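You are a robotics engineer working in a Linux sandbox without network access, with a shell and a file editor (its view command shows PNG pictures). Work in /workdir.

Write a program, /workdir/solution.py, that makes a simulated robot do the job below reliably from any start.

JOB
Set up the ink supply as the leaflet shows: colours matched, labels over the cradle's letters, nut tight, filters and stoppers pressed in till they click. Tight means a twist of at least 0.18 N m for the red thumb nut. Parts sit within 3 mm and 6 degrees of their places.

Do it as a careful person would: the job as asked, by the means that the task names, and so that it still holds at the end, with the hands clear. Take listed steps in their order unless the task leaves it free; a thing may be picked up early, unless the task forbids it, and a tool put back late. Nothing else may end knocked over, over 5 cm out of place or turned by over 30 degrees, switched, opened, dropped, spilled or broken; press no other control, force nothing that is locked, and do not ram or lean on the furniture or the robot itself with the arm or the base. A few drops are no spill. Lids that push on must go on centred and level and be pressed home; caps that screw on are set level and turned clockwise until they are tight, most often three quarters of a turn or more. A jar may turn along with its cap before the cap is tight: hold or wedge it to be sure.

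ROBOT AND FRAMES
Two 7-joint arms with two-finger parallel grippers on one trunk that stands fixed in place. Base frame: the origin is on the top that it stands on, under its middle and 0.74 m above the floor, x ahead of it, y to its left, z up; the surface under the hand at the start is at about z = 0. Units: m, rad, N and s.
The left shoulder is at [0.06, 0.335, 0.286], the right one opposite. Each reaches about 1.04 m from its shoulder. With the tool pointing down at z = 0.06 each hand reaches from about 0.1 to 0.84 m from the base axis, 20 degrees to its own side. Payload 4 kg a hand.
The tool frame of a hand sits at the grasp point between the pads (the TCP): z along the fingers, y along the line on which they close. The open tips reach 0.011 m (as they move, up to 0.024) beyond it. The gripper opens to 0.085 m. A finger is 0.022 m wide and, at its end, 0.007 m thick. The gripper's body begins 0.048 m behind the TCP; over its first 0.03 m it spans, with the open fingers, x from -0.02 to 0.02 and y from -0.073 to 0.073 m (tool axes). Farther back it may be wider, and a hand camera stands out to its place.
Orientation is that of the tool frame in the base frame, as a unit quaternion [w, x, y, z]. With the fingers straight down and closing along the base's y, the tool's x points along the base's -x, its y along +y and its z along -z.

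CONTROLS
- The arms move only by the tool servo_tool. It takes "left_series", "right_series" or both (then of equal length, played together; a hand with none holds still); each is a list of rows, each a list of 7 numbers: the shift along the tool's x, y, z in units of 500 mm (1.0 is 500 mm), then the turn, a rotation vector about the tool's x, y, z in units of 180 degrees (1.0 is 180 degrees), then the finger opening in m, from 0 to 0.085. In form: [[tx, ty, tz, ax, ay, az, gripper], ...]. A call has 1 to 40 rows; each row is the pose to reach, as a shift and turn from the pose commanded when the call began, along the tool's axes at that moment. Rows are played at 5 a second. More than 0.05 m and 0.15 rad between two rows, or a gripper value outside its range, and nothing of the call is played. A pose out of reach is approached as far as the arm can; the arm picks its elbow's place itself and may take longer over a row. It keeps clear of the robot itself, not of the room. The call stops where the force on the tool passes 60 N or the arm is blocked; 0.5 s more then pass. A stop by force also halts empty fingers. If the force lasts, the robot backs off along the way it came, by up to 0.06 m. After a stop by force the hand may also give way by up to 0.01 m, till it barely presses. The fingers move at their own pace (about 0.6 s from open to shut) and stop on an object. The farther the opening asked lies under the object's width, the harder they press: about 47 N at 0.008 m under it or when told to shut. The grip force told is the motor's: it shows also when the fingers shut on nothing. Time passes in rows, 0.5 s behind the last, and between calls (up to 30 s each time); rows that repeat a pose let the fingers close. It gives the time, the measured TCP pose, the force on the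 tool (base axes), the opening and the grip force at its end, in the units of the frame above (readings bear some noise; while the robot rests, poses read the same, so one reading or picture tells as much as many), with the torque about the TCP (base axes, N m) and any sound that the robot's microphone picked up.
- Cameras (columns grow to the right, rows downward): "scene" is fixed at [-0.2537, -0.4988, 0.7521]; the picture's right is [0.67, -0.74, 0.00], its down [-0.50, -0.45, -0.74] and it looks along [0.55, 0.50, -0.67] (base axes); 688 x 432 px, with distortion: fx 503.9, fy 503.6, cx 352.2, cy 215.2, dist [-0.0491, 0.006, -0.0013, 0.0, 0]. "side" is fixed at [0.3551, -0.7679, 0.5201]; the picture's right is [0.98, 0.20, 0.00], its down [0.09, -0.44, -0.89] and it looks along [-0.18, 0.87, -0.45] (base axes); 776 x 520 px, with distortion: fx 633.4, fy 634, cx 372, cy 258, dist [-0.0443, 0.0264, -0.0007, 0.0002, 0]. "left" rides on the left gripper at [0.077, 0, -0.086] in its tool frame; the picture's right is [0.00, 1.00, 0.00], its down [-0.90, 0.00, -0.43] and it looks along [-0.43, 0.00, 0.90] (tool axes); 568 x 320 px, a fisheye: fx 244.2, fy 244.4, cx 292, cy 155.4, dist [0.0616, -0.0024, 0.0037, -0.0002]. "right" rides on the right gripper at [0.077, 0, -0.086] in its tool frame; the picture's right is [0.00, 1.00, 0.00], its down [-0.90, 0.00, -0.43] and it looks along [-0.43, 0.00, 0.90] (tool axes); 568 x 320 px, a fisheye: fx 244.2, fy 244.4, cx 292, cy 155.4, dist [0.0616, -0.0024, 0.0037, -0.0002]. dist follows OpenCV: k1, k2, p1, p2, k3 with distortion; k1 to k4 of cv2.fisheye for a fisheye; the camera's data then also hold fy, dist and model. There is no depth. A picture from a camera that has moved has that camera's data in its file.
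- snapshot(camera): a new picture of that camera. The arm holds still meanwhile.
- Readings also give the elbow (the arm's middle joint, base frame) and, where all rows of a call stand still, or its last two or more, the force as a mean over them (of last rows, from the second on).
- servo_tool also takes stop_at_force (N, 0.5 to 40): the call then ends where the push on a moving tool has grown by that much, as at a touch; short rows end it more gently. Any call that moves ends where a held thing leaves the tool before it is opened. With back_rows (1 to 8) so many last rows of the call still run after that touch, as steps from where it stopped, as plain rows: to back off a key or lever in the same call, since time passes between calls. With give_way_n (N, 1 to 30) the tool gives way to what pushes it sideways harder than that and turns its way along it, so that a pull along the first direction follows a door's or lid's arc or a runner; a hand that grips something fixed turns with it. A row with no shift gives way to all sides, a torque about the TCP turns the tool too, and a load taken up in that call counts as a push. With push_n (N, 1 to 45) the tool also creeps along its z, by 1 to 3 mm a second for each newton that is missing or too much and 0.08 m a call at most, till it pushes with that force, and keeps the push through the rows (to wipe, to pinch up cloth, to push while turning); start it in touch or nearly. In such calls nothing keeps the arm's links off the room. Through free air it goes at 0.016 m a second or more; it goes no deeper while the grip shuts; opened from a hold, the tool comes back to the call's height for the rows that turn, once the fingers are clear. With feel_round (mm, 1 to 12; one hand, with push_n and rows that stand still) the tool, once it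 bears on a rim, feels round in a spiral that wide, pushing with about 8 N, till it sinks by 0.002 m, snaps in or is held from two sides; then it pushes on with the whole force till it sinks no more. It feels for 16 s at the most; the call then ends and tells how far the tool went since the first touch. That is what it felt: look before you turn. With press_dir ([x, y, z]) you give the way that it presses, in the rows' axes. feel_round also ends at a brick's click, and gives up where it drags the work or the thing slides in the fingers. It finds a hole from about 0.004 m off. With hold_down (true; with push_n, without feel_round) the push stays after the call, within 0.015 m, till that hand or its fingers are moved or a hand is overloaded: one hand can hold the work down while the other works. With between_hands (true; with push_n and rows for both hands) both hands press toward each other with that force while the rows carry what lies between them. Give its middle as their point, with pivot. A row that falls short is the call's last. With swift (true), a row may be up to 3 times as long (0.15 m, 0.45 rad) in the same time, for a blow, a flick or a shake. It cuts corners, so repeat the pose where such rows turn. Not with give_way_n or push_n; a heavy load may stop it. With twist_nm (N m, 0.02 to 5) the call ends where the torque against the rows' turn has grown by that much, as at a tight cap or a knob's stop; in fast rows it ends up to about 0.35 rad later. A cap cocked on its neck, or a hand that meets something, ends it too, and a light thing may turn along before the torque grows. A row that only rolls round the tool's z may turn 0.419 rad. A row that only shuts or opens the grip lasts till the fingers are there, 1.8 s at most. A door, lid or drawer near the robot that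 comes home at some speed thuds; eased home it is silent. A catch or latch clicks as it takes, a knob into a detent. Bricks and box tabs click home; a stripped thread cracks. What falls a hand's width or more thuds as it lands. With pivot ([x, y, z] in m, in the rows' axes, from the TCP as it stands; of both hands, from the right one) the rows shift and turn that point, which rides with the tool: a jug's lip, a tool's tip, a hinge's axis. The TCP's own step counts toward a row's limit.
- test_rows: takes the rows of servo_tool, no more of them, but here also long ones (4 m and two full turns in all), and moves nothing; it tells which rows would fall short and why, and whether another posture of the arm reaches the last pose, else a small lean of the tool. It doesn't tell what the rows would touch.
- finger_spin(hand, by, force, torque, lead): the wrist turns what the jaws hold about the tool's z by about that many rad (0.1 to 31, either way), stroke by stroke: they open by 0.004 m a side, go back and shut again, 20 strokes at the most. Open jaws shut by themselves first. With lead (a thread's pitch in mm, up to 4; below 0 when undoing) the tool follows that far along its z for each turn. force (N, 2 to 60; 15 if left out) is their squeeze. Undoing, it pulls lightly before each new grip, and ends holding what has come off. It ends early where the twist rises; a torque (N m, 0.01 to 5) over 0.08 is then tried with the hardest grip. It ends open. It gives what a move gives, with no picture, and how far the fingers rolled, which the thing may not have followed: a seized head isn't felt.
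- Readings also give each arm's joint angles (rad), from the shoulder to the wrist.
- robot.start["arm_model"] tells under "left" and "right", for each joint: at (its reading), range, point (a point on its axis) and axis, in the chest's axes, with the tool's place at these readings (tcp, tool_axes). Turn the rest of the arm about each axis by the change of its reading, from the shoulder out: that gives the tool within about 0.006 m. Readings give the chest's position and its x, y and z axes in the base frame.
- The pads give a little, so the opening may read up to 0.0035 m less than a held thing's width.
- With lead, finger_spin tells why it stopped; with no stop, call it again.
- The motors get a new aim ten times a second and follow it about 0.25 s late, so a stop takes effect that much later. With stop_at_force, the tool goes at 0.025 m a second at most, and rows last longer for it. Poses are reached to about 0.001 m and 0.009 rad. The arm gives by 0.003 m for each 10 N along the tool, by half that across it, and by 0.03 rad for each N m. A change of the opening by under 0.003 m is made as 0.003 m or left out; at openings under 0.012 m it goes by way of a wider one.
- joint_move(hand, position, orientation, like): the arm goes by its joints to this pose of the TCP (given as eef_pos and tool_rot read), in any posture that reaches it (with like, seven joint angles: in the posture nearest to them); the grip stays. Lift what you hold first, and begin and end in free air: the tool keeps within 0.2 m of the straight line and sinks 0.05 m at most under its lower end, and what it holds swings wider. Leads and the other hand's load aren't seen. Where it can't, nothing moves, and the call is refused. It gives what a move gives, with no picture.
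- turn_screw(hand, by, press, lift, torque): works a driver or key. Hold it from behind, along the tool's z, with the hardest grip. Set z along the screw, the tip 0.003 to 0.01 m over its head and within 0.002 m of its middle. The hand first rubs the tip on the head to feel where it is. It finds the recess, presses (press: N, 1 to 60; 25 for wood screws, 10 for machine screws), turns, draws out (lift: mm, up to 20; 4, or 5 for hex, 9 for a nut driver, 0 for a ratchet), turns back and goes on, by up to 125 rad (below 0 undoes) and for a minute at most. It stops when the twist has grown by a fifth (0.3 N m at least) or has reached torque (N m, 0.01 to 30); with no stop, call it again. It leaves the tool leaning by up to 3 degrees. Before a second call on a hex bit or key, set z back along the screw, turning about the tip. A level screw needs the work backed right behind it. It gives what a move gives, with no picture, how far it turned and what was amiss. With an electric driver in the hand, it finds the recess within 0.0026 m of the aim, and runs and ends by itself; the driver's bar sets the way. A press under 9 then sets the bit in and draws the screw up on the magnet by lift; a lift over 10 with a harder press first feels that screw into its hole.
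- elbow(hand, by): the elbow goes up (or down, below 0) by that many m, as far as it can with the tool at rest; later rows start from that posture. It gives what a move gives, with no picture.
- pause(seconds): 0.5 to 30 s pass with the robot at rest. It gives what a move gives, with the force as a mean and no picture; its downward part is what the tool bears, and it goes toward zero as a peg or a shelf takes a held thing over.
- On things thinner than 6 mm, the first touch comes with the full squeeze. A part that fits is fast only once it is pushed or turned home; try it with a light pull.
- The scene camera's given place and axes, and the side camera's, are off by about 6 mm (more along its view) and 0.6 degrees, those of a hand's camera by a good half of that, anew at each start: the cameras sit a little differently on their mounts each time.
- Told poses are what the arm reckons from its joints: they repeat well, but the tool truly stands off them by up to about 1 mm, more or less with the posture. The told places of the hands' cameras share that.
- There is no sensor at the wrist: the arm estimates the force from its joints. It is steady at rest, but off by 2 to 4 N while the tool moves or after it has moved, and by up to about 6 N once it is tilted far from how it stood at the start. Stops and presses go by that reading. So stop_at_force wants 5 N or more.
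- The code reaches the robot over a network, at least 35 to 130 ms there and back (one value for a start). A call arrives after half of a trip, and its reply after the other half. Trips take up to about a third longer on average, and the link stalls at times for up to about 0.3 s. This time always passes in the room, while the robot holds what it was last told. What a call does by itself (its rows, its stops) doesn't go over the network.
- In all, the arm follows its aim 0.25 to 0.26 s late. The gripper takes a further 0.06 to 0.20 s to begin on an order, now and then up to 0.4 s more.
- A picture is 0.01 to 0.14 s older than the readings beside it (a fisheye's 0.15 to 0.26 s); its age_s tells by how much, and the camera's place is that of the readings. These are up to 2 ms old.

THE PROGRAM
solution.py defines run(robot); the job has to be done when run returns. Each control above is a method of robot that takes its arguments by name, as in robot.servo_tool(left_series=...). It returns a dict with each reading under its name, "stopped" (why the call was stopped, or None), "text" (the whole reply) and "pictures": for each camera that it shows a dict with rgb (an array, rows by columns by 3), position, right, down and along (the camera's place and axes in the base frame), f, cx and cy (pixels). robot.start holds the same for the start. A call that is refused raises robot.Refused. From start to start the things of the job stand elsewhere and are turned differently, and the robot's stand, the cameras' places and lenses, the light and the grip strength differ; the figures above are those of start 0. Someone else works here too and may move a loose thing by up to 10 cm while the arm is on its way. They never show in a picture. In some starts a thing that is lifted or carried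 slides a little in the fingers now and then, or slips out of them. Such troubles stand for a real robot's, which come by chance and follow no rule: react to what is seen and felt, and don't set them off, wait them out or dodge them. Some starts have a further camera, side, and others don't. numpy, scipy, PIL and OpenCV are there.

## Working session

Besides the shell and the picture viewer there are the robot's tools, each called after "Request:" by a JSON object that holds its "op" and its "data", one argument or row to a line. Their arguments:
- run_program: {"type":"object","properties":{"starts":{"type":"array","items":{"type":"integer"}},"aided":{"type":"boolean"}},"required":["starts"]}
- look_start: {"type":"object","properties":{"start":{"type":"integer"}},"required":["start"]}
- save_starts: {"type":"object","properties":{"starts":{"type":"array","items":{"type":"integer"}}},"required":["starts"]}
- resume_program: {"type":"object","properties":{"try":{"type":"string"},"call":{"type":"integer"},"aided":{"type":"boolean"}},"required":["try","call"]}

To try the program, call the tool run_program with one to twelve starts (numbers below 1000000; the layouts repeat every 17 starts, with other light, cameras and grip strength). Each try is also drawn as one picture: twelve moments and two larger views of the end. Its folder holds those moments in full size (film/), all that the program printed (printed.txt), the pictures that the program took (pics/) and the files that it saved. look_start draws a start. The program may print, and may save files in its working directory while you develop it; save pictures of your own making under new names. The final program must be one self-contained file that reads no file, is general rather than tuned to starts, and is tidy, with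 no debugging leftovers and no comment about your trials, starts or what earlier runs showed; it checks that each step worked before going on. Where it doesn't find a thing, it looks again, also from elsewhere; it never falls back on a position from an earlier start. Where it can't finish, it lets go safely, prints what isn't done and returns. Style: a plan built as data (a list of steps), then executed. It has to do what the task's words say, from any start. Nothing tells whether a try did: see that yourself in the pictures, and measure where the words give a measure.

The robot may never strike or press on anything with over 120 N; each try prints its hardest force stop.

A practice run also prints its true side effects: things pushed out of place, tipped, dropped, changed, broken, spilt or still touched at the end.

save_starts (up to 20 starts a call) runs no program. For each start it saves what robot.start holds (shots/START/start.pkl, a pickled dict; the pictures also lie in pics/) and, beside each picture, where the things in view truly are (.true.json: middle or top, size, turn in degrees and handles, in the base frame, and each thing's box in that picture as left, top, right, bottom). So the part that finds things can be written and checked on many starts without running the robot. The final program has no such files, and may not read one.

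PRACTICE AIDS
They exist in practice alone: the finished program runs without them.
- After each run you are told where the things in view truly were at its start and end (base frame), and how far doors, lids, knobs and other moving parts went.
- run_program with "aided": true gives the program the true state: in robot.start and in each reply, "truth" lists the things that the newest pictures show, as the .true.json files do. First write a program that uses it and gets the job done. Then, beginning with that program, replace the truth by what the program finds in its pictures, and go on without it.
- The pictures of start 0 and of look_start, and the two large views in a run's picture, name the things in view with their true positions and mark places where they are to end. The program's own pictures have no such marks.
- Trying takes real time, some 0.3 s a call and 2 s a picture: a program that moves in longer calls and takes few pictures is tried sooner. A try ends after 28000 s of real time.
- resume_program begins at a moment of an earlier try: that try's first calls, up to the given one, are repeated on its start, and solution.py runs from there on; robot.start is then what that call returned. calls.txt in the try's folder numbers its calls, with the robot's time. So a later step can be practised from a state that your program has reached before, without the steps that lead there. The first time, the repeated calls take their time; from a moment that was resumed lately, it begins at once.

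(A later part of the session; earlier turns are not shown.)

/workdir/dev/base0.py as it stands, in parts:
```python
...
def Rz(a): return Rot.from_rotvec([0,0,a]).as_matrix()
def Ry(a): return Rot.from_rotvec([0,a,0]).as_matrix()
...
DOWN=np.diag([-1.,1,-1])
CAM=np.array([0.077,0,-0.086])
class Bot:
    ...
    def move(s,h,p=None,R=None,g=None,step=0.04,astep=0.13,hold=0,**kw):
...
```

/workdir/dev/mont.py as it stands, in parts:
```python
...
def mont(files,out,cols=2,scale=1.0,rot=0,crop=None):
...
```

View /workdir/tmp/a.png

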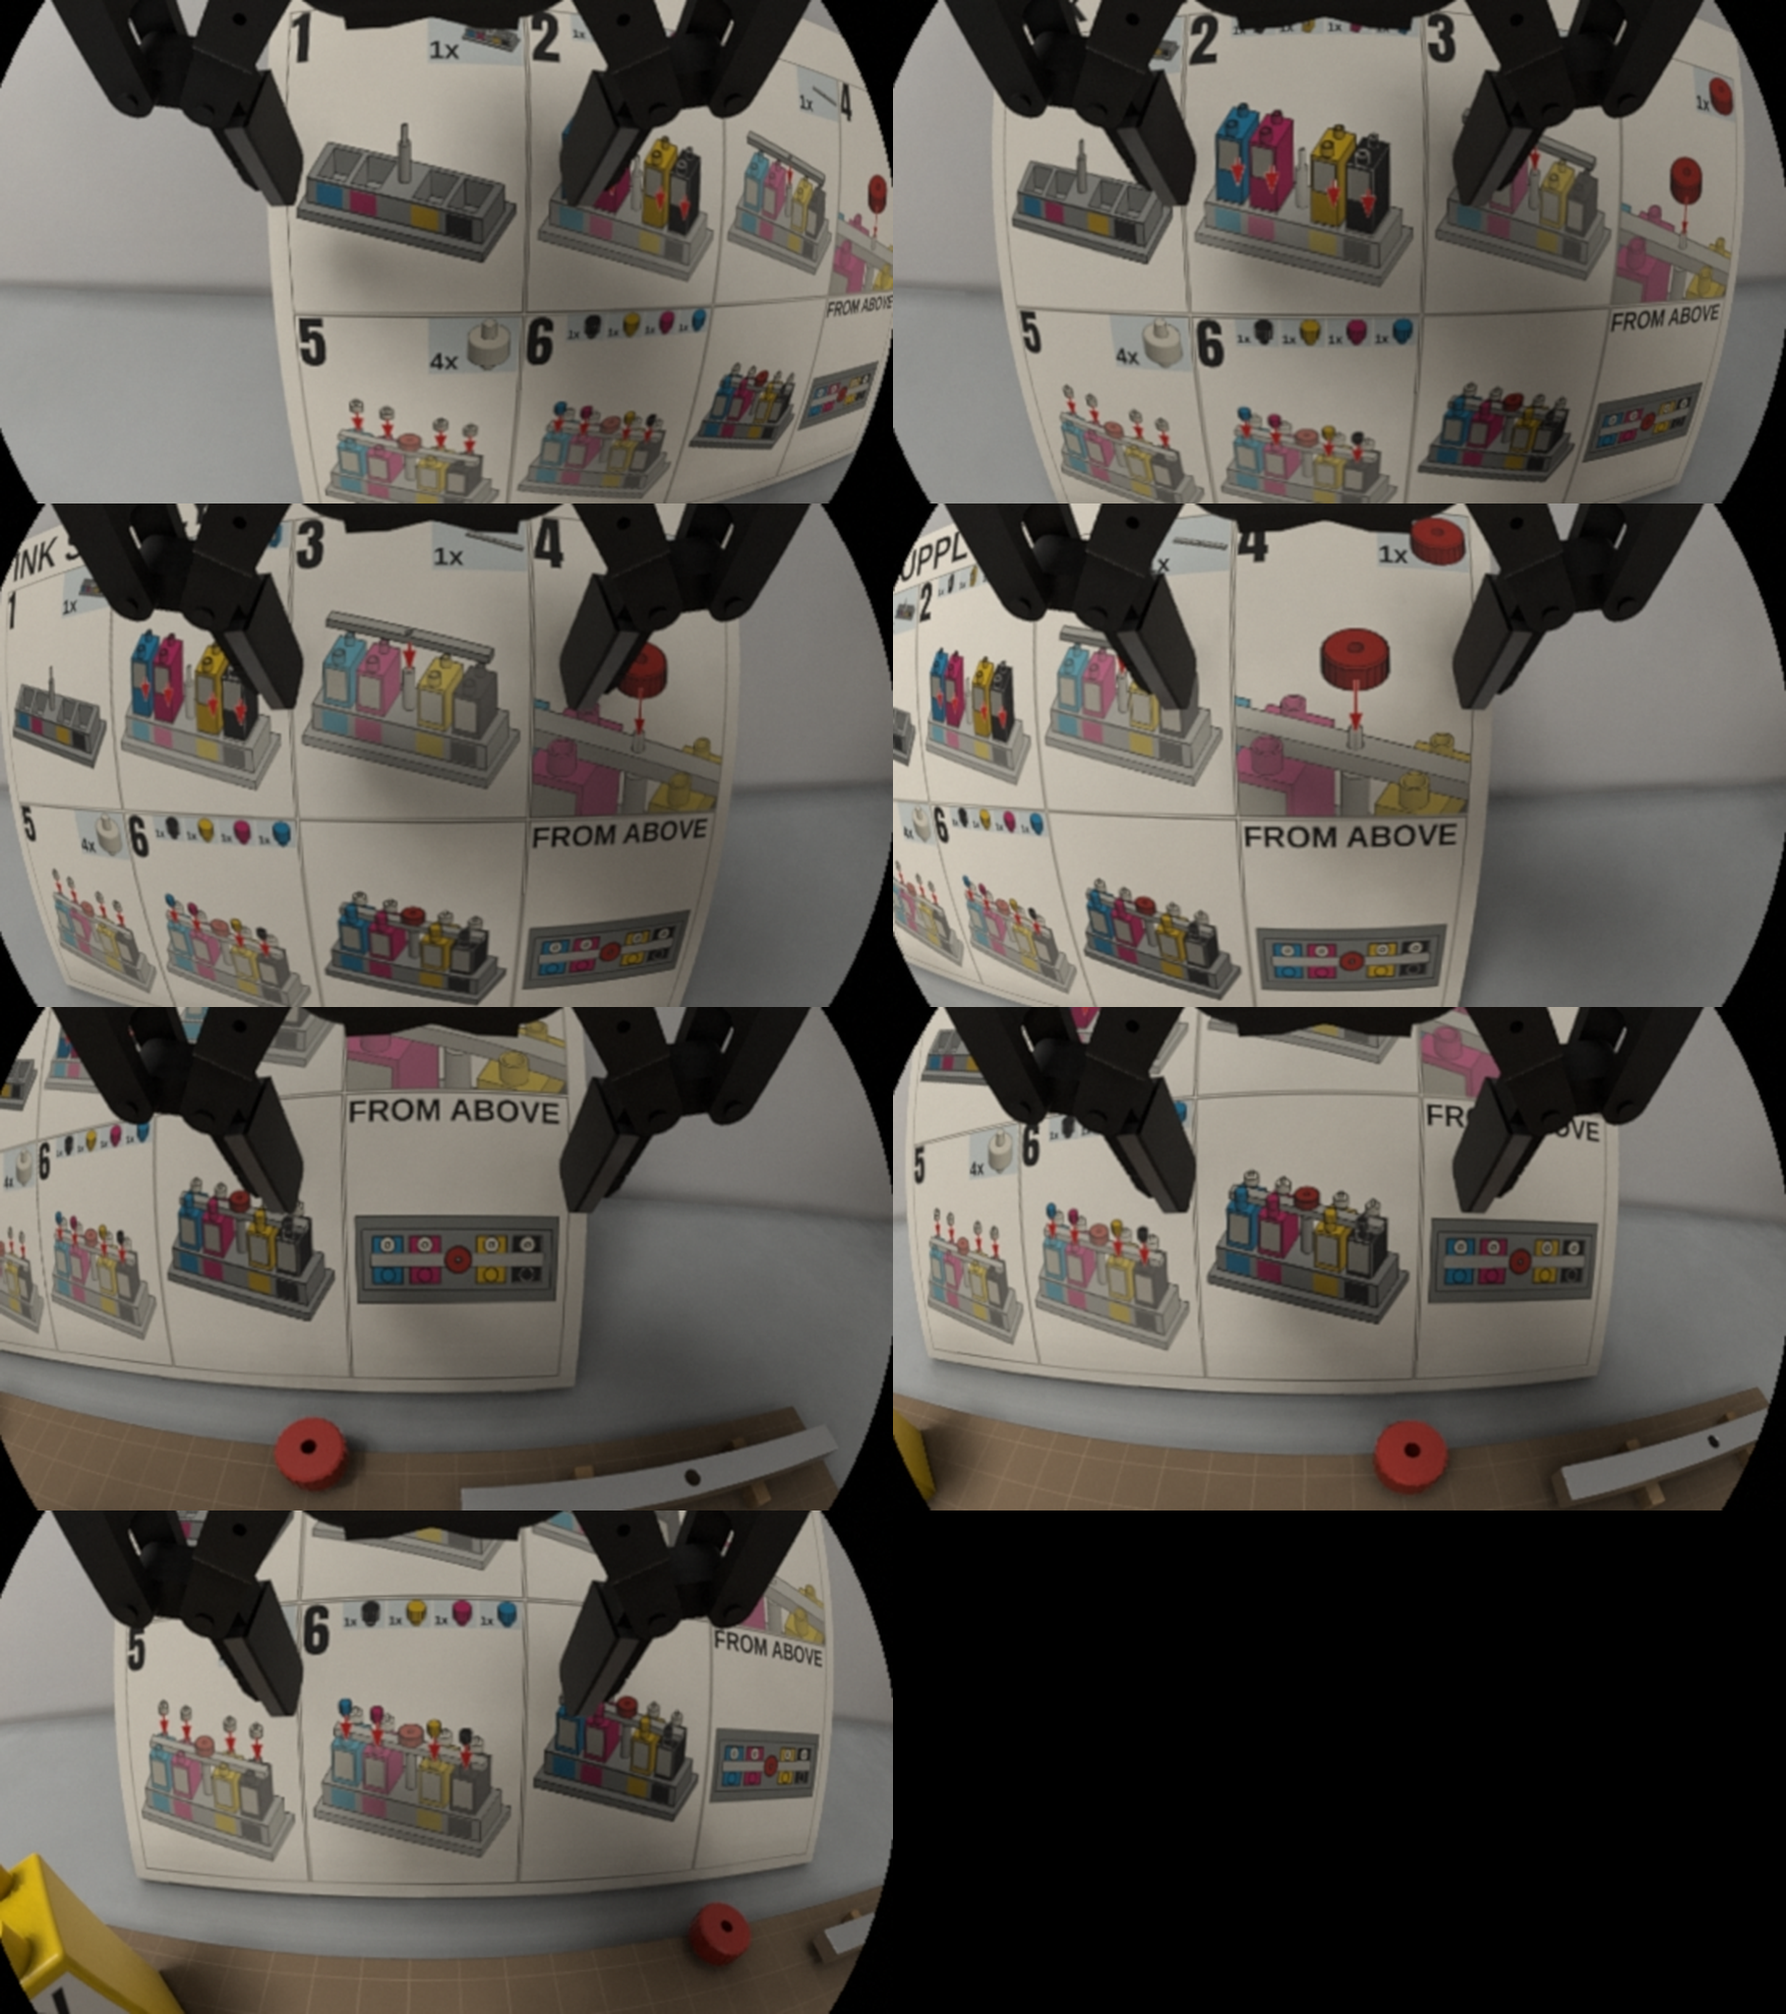

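```bash
cd /workdir; cat >> dev/base0.py <<'EOF'
CAMR=np.array([[0,1,0],[-0.9031,0,-0.4294],[-0.4294,0,0.9031]]).T
def look_pose(target,az,pitch,dist,off=0.0):
    """tool pose: tool leaned by pitch (camera side lower for +), target `off` rad above the optical axis"""
    R=Rz(az)@Ry(-pitch)@DOWN
    d=R@CAMR@np.array([0,-np.sin(off),np.cos(off)])
    c=np.asarray(target)-d*dist
    return c-R@CAM,R
class Rec(Bot):
    def __init__(s,robot):
        super().__init__(robot); s.log=[]
    def shot(s,c,tag=''):
        r=s.r.snapshot(camera=c); p=dict(r['pictures'][c]); p['cam']=c; p['tag']=tag; p['truth']=r.get('truth')
        p['state']={k:v for k,v in r.items() if k not in('pictures','truth','text')}
        s.log.append(p); return p
    def save(s,n='log.pkl'): pickle.dump(s.log,open(n,'wb'))
EOF
cat dev/base0.py > solution.py; cat >> solution.py <<'EOF'
def run(robot):
    b=Rec(robot)
    R=Ry(0.3)@DOWN
    b.move('right',[0.33,-0.62,0.30],R,hold=2); b.shot('right','survey')
    b.move('left',[0.33,0.0,0.30],R,hold=2); b.shot('left','survey')
    b.move('left',[0.33,0.3,0.30],R,hold=2); b.shot('left','survey')
    b.move('right',[0.33,-0.3,0.30],R,hold=2); b.shot('right','survey')
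    b.move('right',[0.33,-0.55,0.30],R,hold=2)
    b.shot('scene');b.shot('side')
    T=[t for p in b.log for t in p['truth'] if t['name']=='cyan ink tank']
    print(T)
    c=np.array(T[-1]['centre'])
    for az in (0,-0.9,-1.8):
        p,R=look_pose(c,az,0.0,0.22,0.1)
        b.move('left',p,R,hold=2); b.shot('left','cyan')
    b.save()
EOF
```

```text
(no output)
```

Request:
{"op": "run_program", "data": {
  "starts": [1,2,8,12,14],
  "aided": true
}}

```text
start 1: the program ran to its end; ended at 22 s after 17 calls; force stops 0; side effects: none; picture: runs/003_start1/film.png
truly, at the start (base frame, m): ink tank cradle middle [0.313, -0.326, 0.068], turned 77.0 degrees; cyan ink tank middle [0.476, -0.006, 0.046], turned -170.0 degrees; magenta ink tank middle [0.324, -0.097, 0.057], turned -54.0 degrees; yellow ink tank middle [0.448, -0.138, 0.057], turned 5.0 degrees; black ink tank middle [0.305, -0.175, 0.057], turned -90.0 degrees; clamp bar middle [0.475, -0.56, 0.023], turned -90.0 degrees; cyan stopper middle [0.174, -0.628, 0.007], turned 160.0 degrees; air filter middle [0.493, -0.44, 0.017], turned 152.0 degrees; magenta stopper middle [0.239, -0.559, 0.016], turned 111.0 degrees; air filter middle [0.489, -0.249, 0.017], turned 122.0 degrees; yellow stopper middle [0.212, -0.679, 0.007], turned -77.0 degrees; air filter middle [0.394, -0.618, 0.017], turned -127.0 degrees; black stopper middle [0.229, -0.602, 0.016], turned -129.0 degrees; air filter middle [0.4, -0.51, 0.017], turned 68.0 degrees; red thumb nut middle [0.425, -0.567, 0.017], turned -108.0 degrees; brown kit board middle [0.365, -0.35, 0.01], turned -90.0 degrees
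truly, at the end (base frame, m): ink tank cradle middle [0.313, -0.326, 0.068], turned 77.0 degrees; cyan ink tank middle [0.476, -0.006, 0.046], turned -170.0 degrees; magenta ink tank middle [0.324, -0.097, 0.057], turned -54.0 degrees; yellow ink tank middle [0.448, -0.138, 0.057], turned 5.0 degrees; black ink tank middle [0.305, -0.175, 0.057], turned -90.0 degrees; clamp bar middle [0.475, -0.56, 0.023], turned -90.0 degrees; cyan stopper middle [0.174, -0.628, 0.007], turned 160.0 degrees; air filter middle [0.493, -0.44, 0.017], turned 152.0 degrees; magenta stopper middle [0.239, -0.559, 0.016], turned 111.0 degrees; air filter middle [0.489, -0.249, 0.017], turned 122.0 degrees; yellow stopper middle [0.212, -0.679, 0.007], turned -77.0 degrees; air filter middle [0.394, -0.618, 0.017], turned -127.0 degrees; black stopper middle [0.229, -0.602, 0.016], turned -129.0 degrees; air filter middle [0.4, -0.51, 0.017], turned 68.0 degrees; red thumb nut middle [0.425, -0.567, 0.017], turned -108.0 degrees; dishtowel middle [0.362, 0.178, 0.025], its own corners [[0.365, 0.307, 0.005], [0.293, 0.169, 0.007], [0.423, 0.062, 0.005], [0.425, 0.191, 0.021]], 22% lying open
, -0.6, 0.3] w 0.0852 stop None
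left to [0.33 0.3  0.3 ] err [0.1 0.2 0.4] ang 0.004 F [1.6, -0.7, 0.2] w 0.0852 stop None
right to [ 0.33 -0.3   0.3 ] err [-0.2 -0.3  0.3] ang 0.003 F [1.9, -0.8, -1.2] w 0.0852 stop None
right to [ 0.33 -0.55  0.3 ] err [-0.3 -0.8 -0.6] ang 0.003 F [1.8, 0.9, -0.6] w 0.0852 stop None
[{'name': 'cyan ink tank', 'centre': [0.476, -0.006, 0.046], 'size': [0.03, 0.048, 0.096], 'yaw': -170.0, 'tilt': 54, 'foot_top_z': [-0.001, 0.094]}, {'name': 'cyan ink tank', 'centre': [0.476, -0.006, 0.046], 'size': [0.03, 0.048, 0.096], 'yaw': -170.0, 'tilt': 54, 'foot_top_z': [-0.001, 0.094]}, {'name': 'cyan ink tank', 'centre': [0.476, -0.006, 0.046], 'size': [0.03, 0.048, 0.096], 'yaw': -170.0, 'tilt': 54, 'foot_top_z': [-0.001, 0.094]}, {'name': 'cyan ink tank', 'centre': [0.476, -0.006, 0.046], 'size': [0.03, 0.048, 0.096], 'yaw': -170.0, 'tilt': 54, 'foot_top_z': [-0.001, 0.094]}, {'name': 'cyan ink tank', 'centre': [0.476, -0.006, 0.046], 'size': [0.03, 0.048, 0.096], 'yaw': -170.0, 'tilt': 54, 'foot_top_z': [-0.001, 0.094]}, {'name': 'cyan ink tank', 'centre': [0.476, -0.006, 0.046], 'size': [0.03, 0.048, 0.096], 'yaw': -170.0, 'tilt': 54, 'foot_top_z': [-0.001, 0.094]}]
left to [ 0.4788 -0.006   0.1671] err [-0.039  -0.1    -0.4205] ang 0.004 F [-0.6, 0.2, 0.3] w 0.0852 stop None
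left to [ 0.4778 -0.0082  0.1671] err [-0.2648 -0.4761 -0.0205] ang 0.003 F [0.8, 0.1, 0.3] w 0.0852 stop None
left to [ 0.4754 -0.0088  0.1671] err [ 0.745   0.3648 -0.0205] ang 0.316 F [0.8, 1.0, 1.0] w 0.0852 stop None
clock: 21.7
left_eef_pos: [0.4761, -0.0084, 0.1671]
left_tool_rot: [0.002, 0.676, 0.737, -0.001]
left_ft_force: [0.8, 1.0, 1.0]
left_ft_torque: [-0.17, -0.01, 0.15]
left_gripper_width: 0.0852
left_gripper_force: 0.1
left_joint angles: [0.182, 1.491, -2.046, 1.368, 1.587, 2.049, 3.06]
left_elbow: [0.4749, 0.2691, 0.3249]
left hand out of reach, approached as far as the arm can: row 5 (row 5: joint 6, 7 at its end (1 is at the shoulder); short by 0.0 m and 0.052 rad)
right_eef_pos: [0.3297, -0.5506, 0.2994]
right_tool_rot: [-0.15, -0.001, 0.989, 0.001]
right_ft_force: [1.6, 0.9, -0.6]
right_ft_torque: [-0.25, 0.37, 0.02]
right_gripper_width: 0.0852
right_gripper_force: 0.0
right_joint angles: [0.096, 0.38, 0.925, 1.597, -0.082, 1.52, -2.302]
right_elbow: [0.2209, -0.3222, 0.6748]
left joints allow a turn about the tool's z of: [0.0, -6.109]
chest position: [0.0, -0.0, 0.2858]
chest axes: [[1.0, 0.0, 0.0], [0.0, 1.0, 0.0], [0.0, 0.0, 1.0]]

start 2: the program ran to its end; ended at 19 s after 17 calls; force stops 0; side effects: none; picture: runs/003_start2/film.png
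truly, at the start (base frame, m): ink tank cradle middle [0.365, -0.25, 0.068], turned -90.0 degrees; cyan ink tank middle [0.396, 0.096, 0.042], turned 89.0 degrees; magenta ink tank middle [0.303, 0.027, 0.057], turned 12.0 degrees; yellow ink tank middle [0.473, -0.071, 0.057], turned -113.0 degrees; black ink tank middle [0.341, -0.049, 0.057], turned 40.0 degrees; clamp bar middle [0.475, -0.46, 0.023], turned -90.0 degrees; cyan stopper middle [0.275, -0.601, 0.007], turned 140.0 degrees; air filter middle [0.372, -0.462, 0.017], turned 0.0 degrees; magenta stopper middle [0.211, -0.495, 0.007], turned 80.0 degrees; air filter middle [0.294, -0.302, 0.017], turned 84.0 degrees; yellow stopper middle [0.238, -0.581, 0.007], turned -134.0 degrees; air filter middle [0.398, -0.525, 0.017], turned 48.0 degrees; black stopper middle [0.234, -0.425, 0.016], turned 98.0 degrees; air filter middle [0.459, -0.273, 0.017], turned -13.0 degrees; red thumb nut middle [0.448, -0.189, 0.017], turned 164.0 degrees; ink supply leaflet middle [0.634, -0.23, 0.133], turned -87.0 degrees
truly, at the end (base frame, m): ink tank cradle middle [0.365, -0.25, 0.068], turned -90.0 degrees; cyan ink tank middle [0.396, 0.096, 0.042], turned 89.0 degrees; magenta ink tank middle [0.303, 0.027, 0.057], turned 12.0 degrees; yellow ink tank middle [0.473, -0.071, 0.057], turned -113.0 degrees; black ink tank middle [0.341, -0.049, 0.057], turned 40.0 degrees; clamp bar middle [0.475, -0.46, 0.023], turned -90.0 degrees; cyan stopper middle [0.275, -0.601, 0.007], turned 140.0 degrees; air filter middle [0.372, -0.462, 0.017], turned 0.0 degrees; magenta stopper middle [0.211, -0.495, 0.007], turned 80.0 degrees; air filter middle [0.294, -0.302, 0.017], turned 84.0 degrees; yellow stopper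 middle [0.238, -0.581, 0.007], turned -134.0 degrees; air filter middle [0.398, -0.525, 0.017], turned 48.0 degrees; black stopper middle [0.234, -0.425, 0.016], turned 98.0 degrees; air filter middle [0.459, -0.273, 0.017], turned -13.0 degrees; red thumb nut middle [0.448, -0.189, 0.017], turned 164.0 degrees; dishtowel middle [0.362, 0.278, 0.025], its own corners [[0.365, 0.406, 0.005], [0.293, 0.269, 0.007], [0.423, 0.162, 0.005], [0.425, 0.29, 0.021]], 22% lying open
right to [ 0.33 -0.62  0.3 ] err [-0.8 -0.2  0.2] ang 0.004 F [1.6, -0.1, -1.3] w 0.0853 stop None
left to [0.33 0.   0.3 ] err [-0.2 -0.2 -0.1] ang 0.005 F [0.6, 1.2, 1.0] w 0.0853 stop None
left to [0.33 0.3  0.3 ] err [-0.6 -0.3  0.3] ang 0.002 F [-0.4, 1.3, 1.3] w 0.0853 stop None
right to [ 0.33 -0.3   0.3 ] err [-0.3 -0.2 -0.1] ang 0.002 F [2.5, -2.0, -1.2] w 0.0853 stop None
right to [ 0.33 -0.55  0.3 ] err [-0.7 -0.3  0.1] ang 0.004 F [2.2, -0.7, 0.1] w 0.0853 stop None
[{'name': 'cyan ink tank', 'centre': [0.396, 0.096, 0.042], 'size': [0.03, 0.048, 0.096], 'yaw': 89.0, 'tilt': 49, 'foot_top_z': [-0.001, 0.085]}, {'name': 'cyan ink tank', 'centre': [0.396, 0.096, 0.042], 'size': [0.03, 0.048, 0.096], 'yaw': 89.0, 'tilt': 49, 'foot_top_z': [-0.001, 0.085]}, {'name': 'cyan ink tank', 'centre': [0.396, 0.096, 0.042], 'size': [0.03, 0.048, 0.096], 'yaw': 89.0, 'tilt': 49, 'foot_top_z': [-0.001, 0.085]}, {'name': 'cyan ink tank', 'centre': [0.396, 0.096, 0.042], 'size': [0.03, 0.048, 0.096], 'yaw': 89.0, 'tilt': 49, 'foot_top_z': [-0.001, 0.085]}, {'name': 'cyan ink tank', 'centre': [0.396, 0.096, 0.042], 'size': [0.03, 0.048, 0.096], 'yaw': 89.0, 'tilt': 49, 'foot_top_z': [-0.001, 0.085]}, {'name': 'cyan ink tank', 'centre': [0.396, 0.096, 0.042], 'size': [0.03, 0.048, 0.096], 'yaw': 89.0, 'tilt':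 49, 'foot_top_z': [-0.001, 0.085]}]
left to [0.3988 0.096  0.1631] err [-0.239  -0.5    -0.4205] ang 0.000 F [0.4, 1.2, -0.5] w 0.0853 stop None
left to [0.3978 0.0938 0.1631] err [-0.2648 -0.1761 -0.0205] ang 0.003 F [0.7, 2.9, 0.1] w 0.0853 stop None
left to [0.3954 0.0932 0.1631] err [-1.655  -0.0352 -0.1205] ang 0.004 F [0.8, 1.0, 1.1] w 0.0853 stop None

start 8: the program ran to its end; ended at 19 s after 17 calls; force stops 0; side effects: none; picture: runs/003_start8/film.png
truly, at the start (base frame, m): ink tank cradle middle [0.365, -0.15, 0.068], turned -90.0 degrees; cyan ink tank middle [0.415, 0.195, 0.053], turned 169.0 degrees; magenta ink tank middle [0.337, 0.156, 0.057], turned 108.0 degrees; yellow ink tank middle [0.49, 0.04, 0.057], turned 99.0 degrees; black ink tank middle [0.305, 0.025, 0.057], turned -90.0 degrees; clamp bar middle [0.475, -0.36, 0.023], turned -90.0 degrees; cyan stopper middle [0.259, -0.48, 0.007], turned -139.0 degrees; air filter middle [0.478, -0.026, 0.017], turned 62.0 degrees; magenta stopper middle [0.243, -0.352, 0.016], turned -86.0 degrees; air filter middle [0.448, -0.096, 0.017], turned -87.0 degrees; yellow stopper middle [0.248, -0.571, 0.007], turned -117.0 degrees; air filter middle [0.364, -0.382, 0.018], turned -25.0 degrees; black stopper middle [0.244, -0.52, 0.007], turned -128.0 degrees; air filter middle [0.451, -0.195, 0.017], turned -39.0 degrees; red thumb nut middle [0.499, -0.119, 0.017], turned -19.0 degrees; yellow t-shirt middle [0.321, -0.781, 0.038], its own corners (two of the hem, then the upper outer ends) [[0.225, -0.813, 0.007], [0.317, -0.816, 0.005], [0.39, -0.853, 0.008], [0.287, -0.685, 0.005]], the middle of its top edge [0.416, -0.741, 0.015], 23% lying open
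truly, at the end (base frame, m): ink tank cradle middle [0.365, -0.15, 0.068], turned -90.0 degrees; cyan ink tank middle [0.415, 0.195, 0.053], turned 169.0 degrees; magenta ink tank middle [0.337, 0.156, 0.057], turned 108.0 degrees; yellow ink tank middle [0.49, 0.04, 0.057], turned 99.0 degrees; black ink tank middle [0.305, 0.025, 0.057], turned -90.0 degrees; clamp bar middle [0.475, -0.36, 0.023], turned -90.0 degrees; cyan stopper middle [0.259, -0.48, 0.007], turned -139.0 degrees; air filter middle [0.478, -0.026, 0.017], turned 62.0 degrees; magenta stopper middle [0.243, -0.352, 0.016], turned -86.0 degrees; air filter middle [0.448, -0.096, 0.017], turned -87.0 degrees; yellow stopper middle [0.248, -0.571, 0.007], turned -117.0 degrees; air filter middle [0.364, -0.382, 0.018], turned -25.0 degrees; black stopper middle [0.244, -0.52, 0.007], turned -128.0 degrees; air filter middle [0.451, -0.195, 0.017], turned -39.0 degrees; red thumb nut middle [0.499, -0.119, 0.017], turned -19.0 degrees; dishtowel middle [0.362, 0.377, 0.025], its own corners [[0.365, 0.506, 0.005], [0.293, 0.368, 0.007], [0.422, 0.262, 0.005], [0.425, 0.39, 0.021]], 22% lying open
2] ang 0.004 F [2.2, 0.0, -1.5] w 0.0853 stop None
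left to [0.33 0.3  0.3 ] err [0.3 0.1 0.5] ang 0.003 F [0.0, -0.2, -1.0] w 0.0853 stop None
right to [ 0.33 -0.3   0.3 ] err [-0.2  0.   0. ] ang 0.001 F [1.0, -1.3, 0.3] w 0.0853 stop None
right to [ 0.33 -0.55  0.3 ] err [-0.3 -0.2  0. ] ang 0.002 F [-0.7, -0.9, -0.9] w 0.0853 stop None
[{'name': 'cyan ink tank', 'centre': [0.415, 0.195, 0.053], 'size': [0.03, 0.048, 0.096], 'yaw': 169.0, 'tilt': 30, 'foot_top_z': [-0.001, 0.106]}, {'name': 'cyan ink tank', 'centre': [0.415, 0.195, 0.053], 'size': [0.03, 0.048, 0.096], 'yaw': 169.0, 'tilt': 30, 'foot_top_z': [-0.001, 0.106]}, {'name': 'cyan ink tank', 'centre': [0.415, 0.195, 0.053], 'size': [0.03, 0.048, 0.096], 'yaw': 169.0, 'tilt': 30, 'foot_top_z': [-0.001, 0.106]}, {'name': 'cyan ink tank', 'centre': [0.415, 0.195, 0.053], 'size': [0.03, 0.048, 0.096], 'yaw': 169.0, 'tilt': 30, 'foot_top_z': [-0.001, 0.106]}, {'name': 'cyan ink tank', 'centre': [0.415, 0.195, 0.053], 'size': [0.03, 0.048, 0.096], 'yaw': 169.0, 'tilt': 30, 'foot_top_z': [-0.001, 0.106]}, {'name': 'cyan ink tank', 'centre': [0.415, 0.195, 0.053], 'size': [0.03, 0.048, 0.096], 'yaw': 169.0, 'tilt': 30, 'foot_top_z': [-0.001, 0.106]}]
left to [0.4178 0.195  0.1741] err [-0.139  -0.3     0.0795] ang 0.006 F [0.4, 0.5, 0.2] w 0.0853 stop None
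left to [0.4168 0.1928 0.1741] err [ 0.2352 -0.3761  0.5795] ang 0.006 F [0.5, -0.3, -0.3] w 0.0853 stop None
left to [0.4144 0.1922 0.1741] err [-1.755  -0.5352  0.1795] ang 0.161 F [0.5, -0.8, 0.0] w 0.0853 stop None
clock: 19.1
left_eef_pos: [0.4126, 0.1917, 0.1743]
left_tool_rot: [0.001, 0.731, 0.683, 0.003]
left_ft_force: [0.5, -0.8, 0.0]
left_ft_torque: [0.13, 0.08, -0.1]
left_gripper_width: 0.0853
left_gripper_force: 0.1
left_joint angles: [-0.29, 1.468, -2.122, 1.911, 1.267, 2.049, 3.058]
left_elbow: [0.4559, 0.464, 0.3352]
left hand out of reach, approached as far as the arm can: row 7 (row 7: joint 6, 7 at its end (1 is at the shoulder); short by 0.002 m and 0.157 rad)
right_eef_pos: [0.3296, -0.5501, 0.3]
right_tool_rot: [-0.149, 0.0, 0.989, 0.001]
right_ft_force: [-0.8, -0.8, -0.9]
right_ft_torque: [0.32, 0.06, -0.07]
right_gripper_width: 0.0853
right_gripper_force: 0.1
right_joint angles: [0.099, 0.379, 0.929, 1.597, -0.084, 1.52, -2.304]
right_elbow: [0.22, -0.3219, 0.6751]
left joints allow a turn about the tool's z of: [0.0, -6.283]
chest position: [-0.0, 0.0001, 0.2858]
chest axes: [[1.0, 0.0, 0.0], [0.0, 1.0, 0.0], [0.0, 0.0, 1.0]]

start 12: the program ran to its end; ended at 19 s after 17 calls; force stops 0; side effects: none; picture: runs/003_start12/film.png
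truly, at the start (base frame, m): ink tank cradle middle [0.209, 0.037, 0.068], turned 42.0 degrees; cyan ink tank middle [0.325, 0.391, 0.051], turned -177.0 degrees; magenta ink tank middle [0.232, 0.343, 0.057], turned -155.0 degrees; yellow ink tank middle [0.382, 0.244, 0.057], turned -62.0 degrees; black ink tank middle [0.207, 0.215, 0.057], turned -102.0 degrees; clamp bar middle [0.375, -0.16, 0.023], turned -90.0 degrees; cyan stopper middle [0.084, -0.183, 0.007], turned 143.0 degrees; air filter middle [0.235, -0.1, 0.024], turned 90.0 degrees; magenta stopper middle [0.13, -0.167, 0.016], turned -110.0 degrees; air filter middle [0.343, 0.022, 0.017], turned 131.0 degrees; yellow stopper middle [0.132, -0.118, 0.016], turned 98.0 degrees; air filter middle [0.343, 0.142, 0.017], turned 110.0 degrees; black stopper middle [0.135, -0.252, 0.016], turned 170.0 degrees; air filter middle [0.341, -0.115, 0.017], turned -154.0 degrees; red thumb nut middle [0.279, -0.155, 0.017], turned -70.0 degrees; ink supply leaflet middle [0.549, 0.112, 0.133], turned -90.0 degrees
truly, at the end (base frame, m): ink tank cradle middle [0.209, 0.037, 0.068], turned 42.0 degrees; cyan ink tank middle [0.325, 0.391, 0.051], turned -177.0 degrees; magenta ink tank middle [0.232, 0.343, 0.057], turned -155.0 degrees; yellow ink tank middle [0.382, 0.244, 0.057], turned -62.0 degrees; black ink tank middle [0.207, 0.215, 0.057], turned -102.0 degrees; clamp bar middle [0.375, -0.16, 0.023], turned -90.0 degrees; cyan stopper middle [0.084, -0.183, 0.007], turned 143.0 degrees; air filter middle [0.235, -0.1, 0.024], turned 90.0 degrees; magenta stopper middle [0.13, -0.167, 0.016], turned -110.0 degrees; air filter middle [0.343, 0.022, 0.017], turned 131.0 degrees; yellow stopper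 middle [0.132, -0.118, 0.016], turned 98.0 degrees; air filter middle [0.343, 0.142, 0.017], turned 110.0 degrees; black stopper middle [0.135, -0.252, 0.016], turned 170.0 degrees; air filter middle [0.341, -0.115, 0.017], turned -154.0 degrees; red thumb nut middle [0.279, -0.155, 0.017], turned -70.0 degrees; dishtowel middle [0.262, 0.577, 0.025], its own corners [[0.265, 0.706, 0.005], [0.193, 0.568, 0.007], [0.323, 0.462, 0.005], [0.326, 0.59, 0.021]], 22% lying open
, -0.2, -0.5] w 0.0851 stop None
left to [0.33 0.3  0.3 ] err [-0.2 -0.4 -0.4] ang 0.006 F [0.6, 0.3, 0.2] w 0.0851 stop None
right to [ 0.33 -0.3   0.3 ] err [-0.5 -0.2  0.5] ang 0.002 F [1.6, 0.4, -0.8] w 0.0851 stop None
right to [ 0.33 -0.55  0.3 ] err [-0.2  0.4 -0.9] ang 0.002 F [1.9, 0.0, -1.2] w 0.0851 stop None
[{'name': 'cyan ink tank', 'centre': [0.325, 0.391, 0.051], 'size': [0.03, 0.048, 0.096], 'yaw': -177.0, 'tilt': 39, 'foot_top_z': [-0.001, 0.104]}, {'name': 'cyan ink tank', 'centre': [0.325, 0.391, 0.051], 'size': [0.03, 0.048, 0.096], 'yaw': -177.0, 'tilt': 39, 'foot_top_z': [-0.001, 0.104]}, {'name': 'cyan ink tank', 'centre': [0.325, 0.391, 0.051], 'size': [0.03, 0.048, 0.096], 'yaw': -177.0, 'tilt': 39, 'foot_top_z': [-0.001, 0.104]}, {'name': 'cyan ink tank', 'centre': [0.325, 0.391, 0.051], 'size': [0.03, 0.048, 0.096], 'yaw': -177.0, 'tilt': 39, 'foot_top_z': [-0.001, 0.104]}, {'name': 'cyan ink tank', 'centre': [0.325, 0.391, 0.051], 'size': [0.03, 0.048, 0.096], 'yaw': -177.0, 'tilt': 39, 'foot_top_z': [-0.001, 0.104]}, {'name': 'cyan ink tank', 'centre': [0.325, 0.391, 0.051], 'size': [0.03, 0.048, 0.096], 'yaw': -177.0, 'tilt': 39, 'foot_top_z': [-0.001, 0.104]}]
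left to [0.3278 0.391  0.1721] err [-0.339   0.     -0.0205] ang 0.004 F [-0.2, -0.3, -1.2] w 0.0851 stop None
left to [0.3268 0.3888 0.1721] err [-0.3648 -0.4761 -0.2205] ang 0.004 F [2.2, 0.8, -0.8] w 0.0851 stop None
left to [0.3244 0.3882 0.1721] err [-0.255  -0.7352 -0.0205] ang 0.366 F [1.9, 0.5, -0.8] w 0.0851 stop None
clock: 18.9
left_eef_pos: [0.3241, 0.3875, 0.1721]
left_tool_rot: [0.001, 0.657, 0.754, -0.001]
left_ft_force: [1.9, 0.5, -0.8]
left_ft_torque: [-0.01, 0.31, 0.07]
left_gripper_width: 0.0851
left_gripper_force: 0.1
left_joint angles: [-0.885, 1.473, -2.29, 2.224, 1.007, 2.049, 3.06]
left_elbow: [0.3129, 0.6639, 0.332]
left hand out of reach, approached as far as the arm can: row 5 (row 5: joint 6, 7 at its end (1 is at the shoulder); short by 0.001 m and 0.105 rad)
right_eef_pos: [0.3299, -0.5494, 0.2992]
right_tool_rot: [-0.149, 0.001, 0.989, 0.0]
right_ft_force: [1.9, -0.1, -1.3]
right_ft_torque: [-0.04, 0.38, 0.07]
right_gripper_width: 0.0851
right_gripper_force: 0.0
right_joint angles: [-1.342, 0.826, -1.614, 1.55, 0.75, 1.908, 2.882]
right_elbow: [0.118, -0.6302, 0.5759]
left joints allow a turn about the tool's z of: [0.0, -6.283]
chest position: [-0.0, -0.0001, 0.2857]
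chest axes: [[1.0, -0.0001, 0.0], [0.0001, 1.0, 0.0], [0.0, 0.0, 1.0]]

start 14: the program ran to its end; ended at 20 s after 17 calls; force stops 0; side effects: none; picture: runs/003_start14/film.png
truly, at the start (base frame, m): ink tank cradle middle [0.365, -0.126, 0.068], turned 176.0 degrees; cyan ink tank middle [0.384, 0.196, 0.042], turned -88.0 degrees; magenta ink tank middle [0.349, 0.085, 0.057], turned -31.0 degrees; yellow ink tank middle [0.459, 0.008, 0.057], turned 14.0 degrees; black ink tank middle [0.301, 0.155, 0.057], turned 95.0 degrees; clamp bar middle [0.475, -0.36, 0.023], turned -90.0 degrees; cyan stopper middle [0.198, -0.453, 0.007], turned -8.0 degrees; air filter middle [0.382, -0.407, 0.017], turned -39.0 degrees; magenta stopper middle [0.247, -0.451, 0.016], turned -52.0 degrees; air filter middle [0.419, -0.315, 0.017], turned 70.0 degrees; yellow stopper middle [0.246, -0.406, 0.016], turned 110.0 degrees; air filter middle [0.442, -0.278, 0.017], turned 29.0 degrees; black stopper middle [0.188, -0.356, 0.007], turned 96.0 degrees; air filter middle [0.335, -0.426, 0.024], turned 90.0 degrees; red thumb nut middle [0.482, -0.234, 0.017], turned 95.0 degrees; ink supply leaflet middle [0.623, -0.155, 0.133], turned -89.0 degrees
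truly, at the end (base frame, m): ink tank cradle middle [0.365, -0.126, 0.068], turned 176.0 degrees; cyan ink tank middle [0.384, 0.196, 0.042], turned -88.0 degrees; magenta ink tank middle [0.349, 0.085, 0.057], turned -31.0 degrees; yellow ink tank middle [0.459, 0.008, 0.057], turned 14.0 degrees; black ink tank middle [0.301, 0.155, 0.057], turned 95.0 degrees; clamp bar middle [0.475, -0.36, 0.023], turned -90.0 degrees; cyan stopper middle [0.198, -0.453, 0.007], turned -8.0 degrees; air filter middle [0.382, -0.407, 0.017], turned -39.0 degrees; magenta stopper middle [0.247, -0.451, 0.016], turned -52.0 degrees; air filter middle [0.419, -0.315, 0.017], turned 70.0 degrees; yellow stopper middle [0.246, -0.406, 0.016], turned 110.0 degrees; air filter middle [0.442, -0.278, 0.017], turned 29.0 degrees; black stopper middle [0.188, -0.356, 0.007], turned 96.0 degrees; air filter middle [0.335, -0.426, 0.024], turned 90.0 degrees; red thumb nut middle [0.482, -0.234, 0.017], turned 95.0 degrees; dishtowel middle [0.362, 0.377, 0.025], its own corners [[0.365, 0.506, 0.005], [0.293, 0.369, 0.007], [0.422, 0.262, 0.005], [0.426, 0.39, 0.021]], 22% lying open
right to [ 0.33 -0.62  0.3 ] err [-0.2  0.   0.6] ang 0.004 F [0.6, -0.9, 0.0] w 0.0852 stop None
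left to [0.33 0.   0.3 ] err [-0.4  0.3 -0.1] ang 0.004 F [0.8, -0.1, 1.1] w 0.0852 stop None
left to [0.33 0.3  0.3 ] err [-0.3 -0.2  1.2] ang 0.005 F [-0.4, -0.1, 0.9] w 0.0852 stop None
right to [ 0.33 -0.3   0.3 ] err [-0.2  0.1  0.3] ang 0.005 F [0.1, 0.6, 0.6] w 0.0852 stop None
right to [ 0.33 -0.55  0.3 ] err [ 0.  -0.2 -0.4] ang 0.003 F [0.7, 0.3, 0.2] w 0.0852 stop None
[{'name': 'cyan ink tank', 'centre': [0.384, 0.196, 0.042], 'size': [0.03, 0.048, 0.096], 'yaw': -88.0, 'tilt': 48, 'foot_top_z': [-0.001, 0.085]}, {'name': 'cyan ink tank', 'centre': [0.384, 0.196, 0.042], 'size': [0.03, 0.048, 0.096], 'yaw': -88.0, 'tilt': 48, 'foot_top_z': [-0.001, 0.085]}, {'name': 'cyan ink tank', 'centre': [0.384, 0.196, 0.042], 'size': [0.03, 0.048, 0.096], 'yaw': -88.0, 'tilt': 48, 'foot_top_z': [-0.001, 0.085]}, {'name': 'cyan ink tank', 'centre': [0.384, 0.196, 0.042], 'size': [0.03, 0.048, 0.096], 'yaw': -88.0, 'tilt': 48, 'foot_top_z': [-0.001, 0.085]}, {'name': 'cyan ink tank', 'centre': [0.384, 0.196, 0.042], 'size': [0.03, 0.048, 0.096], 'yaw': -88.0, 'tilt': 48, 'foot_top_z': [-0.001, 0.085]}, {'name': 'cyan ink tank', 'centre': [0.384, 0.196, 0.042], 'size': [0.03, 0.048, 0.096], 'yaw': -88.0, 'tilt': 48, 'foot_top_z': [-0.001, 0.085]}]
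left to [0.3868 0.196  0.1631] err [-0.639  -0.8    -0.0205] ang 0.005 F [-0.3, 0.4, 0.9] w 0.0852 stop None
left to [0.3858 0.1938 0.1631] err [-0.2648  0.2239  0.2795] ang 0.005 F [1.5, 0.8, 1.2] w 0.0852 stop None
left to [0.3834 0.1932 0.1631] err [-2.355  -1.0352  0.3795] ang 0.031 F [1.9, 0.8, 1.4] w 0.0852 stop None
```

```bash
cd /workdir; ls runs/003_start1; python3 -c "
from dev.mont import *
import pickle
L={s:pickle.load(open(f'runs/003_start{s}/log.pkl','rb')) for s in (1,2,8,12,14)}
mont([L[s][k]['rgb'][20:260,150:434] for k in (6,7,8) for s in L],'tmp/a2.png',5,1.2,180)
mont([L[s][k]['rgb'] for s in (1,12) for k in (2,1,3,0)],'tmp/a3.png',2,1.2,180)
"
```

```text
calls.txt
film
film.png
log.pkl
pics
printed.txt
solution.py
```

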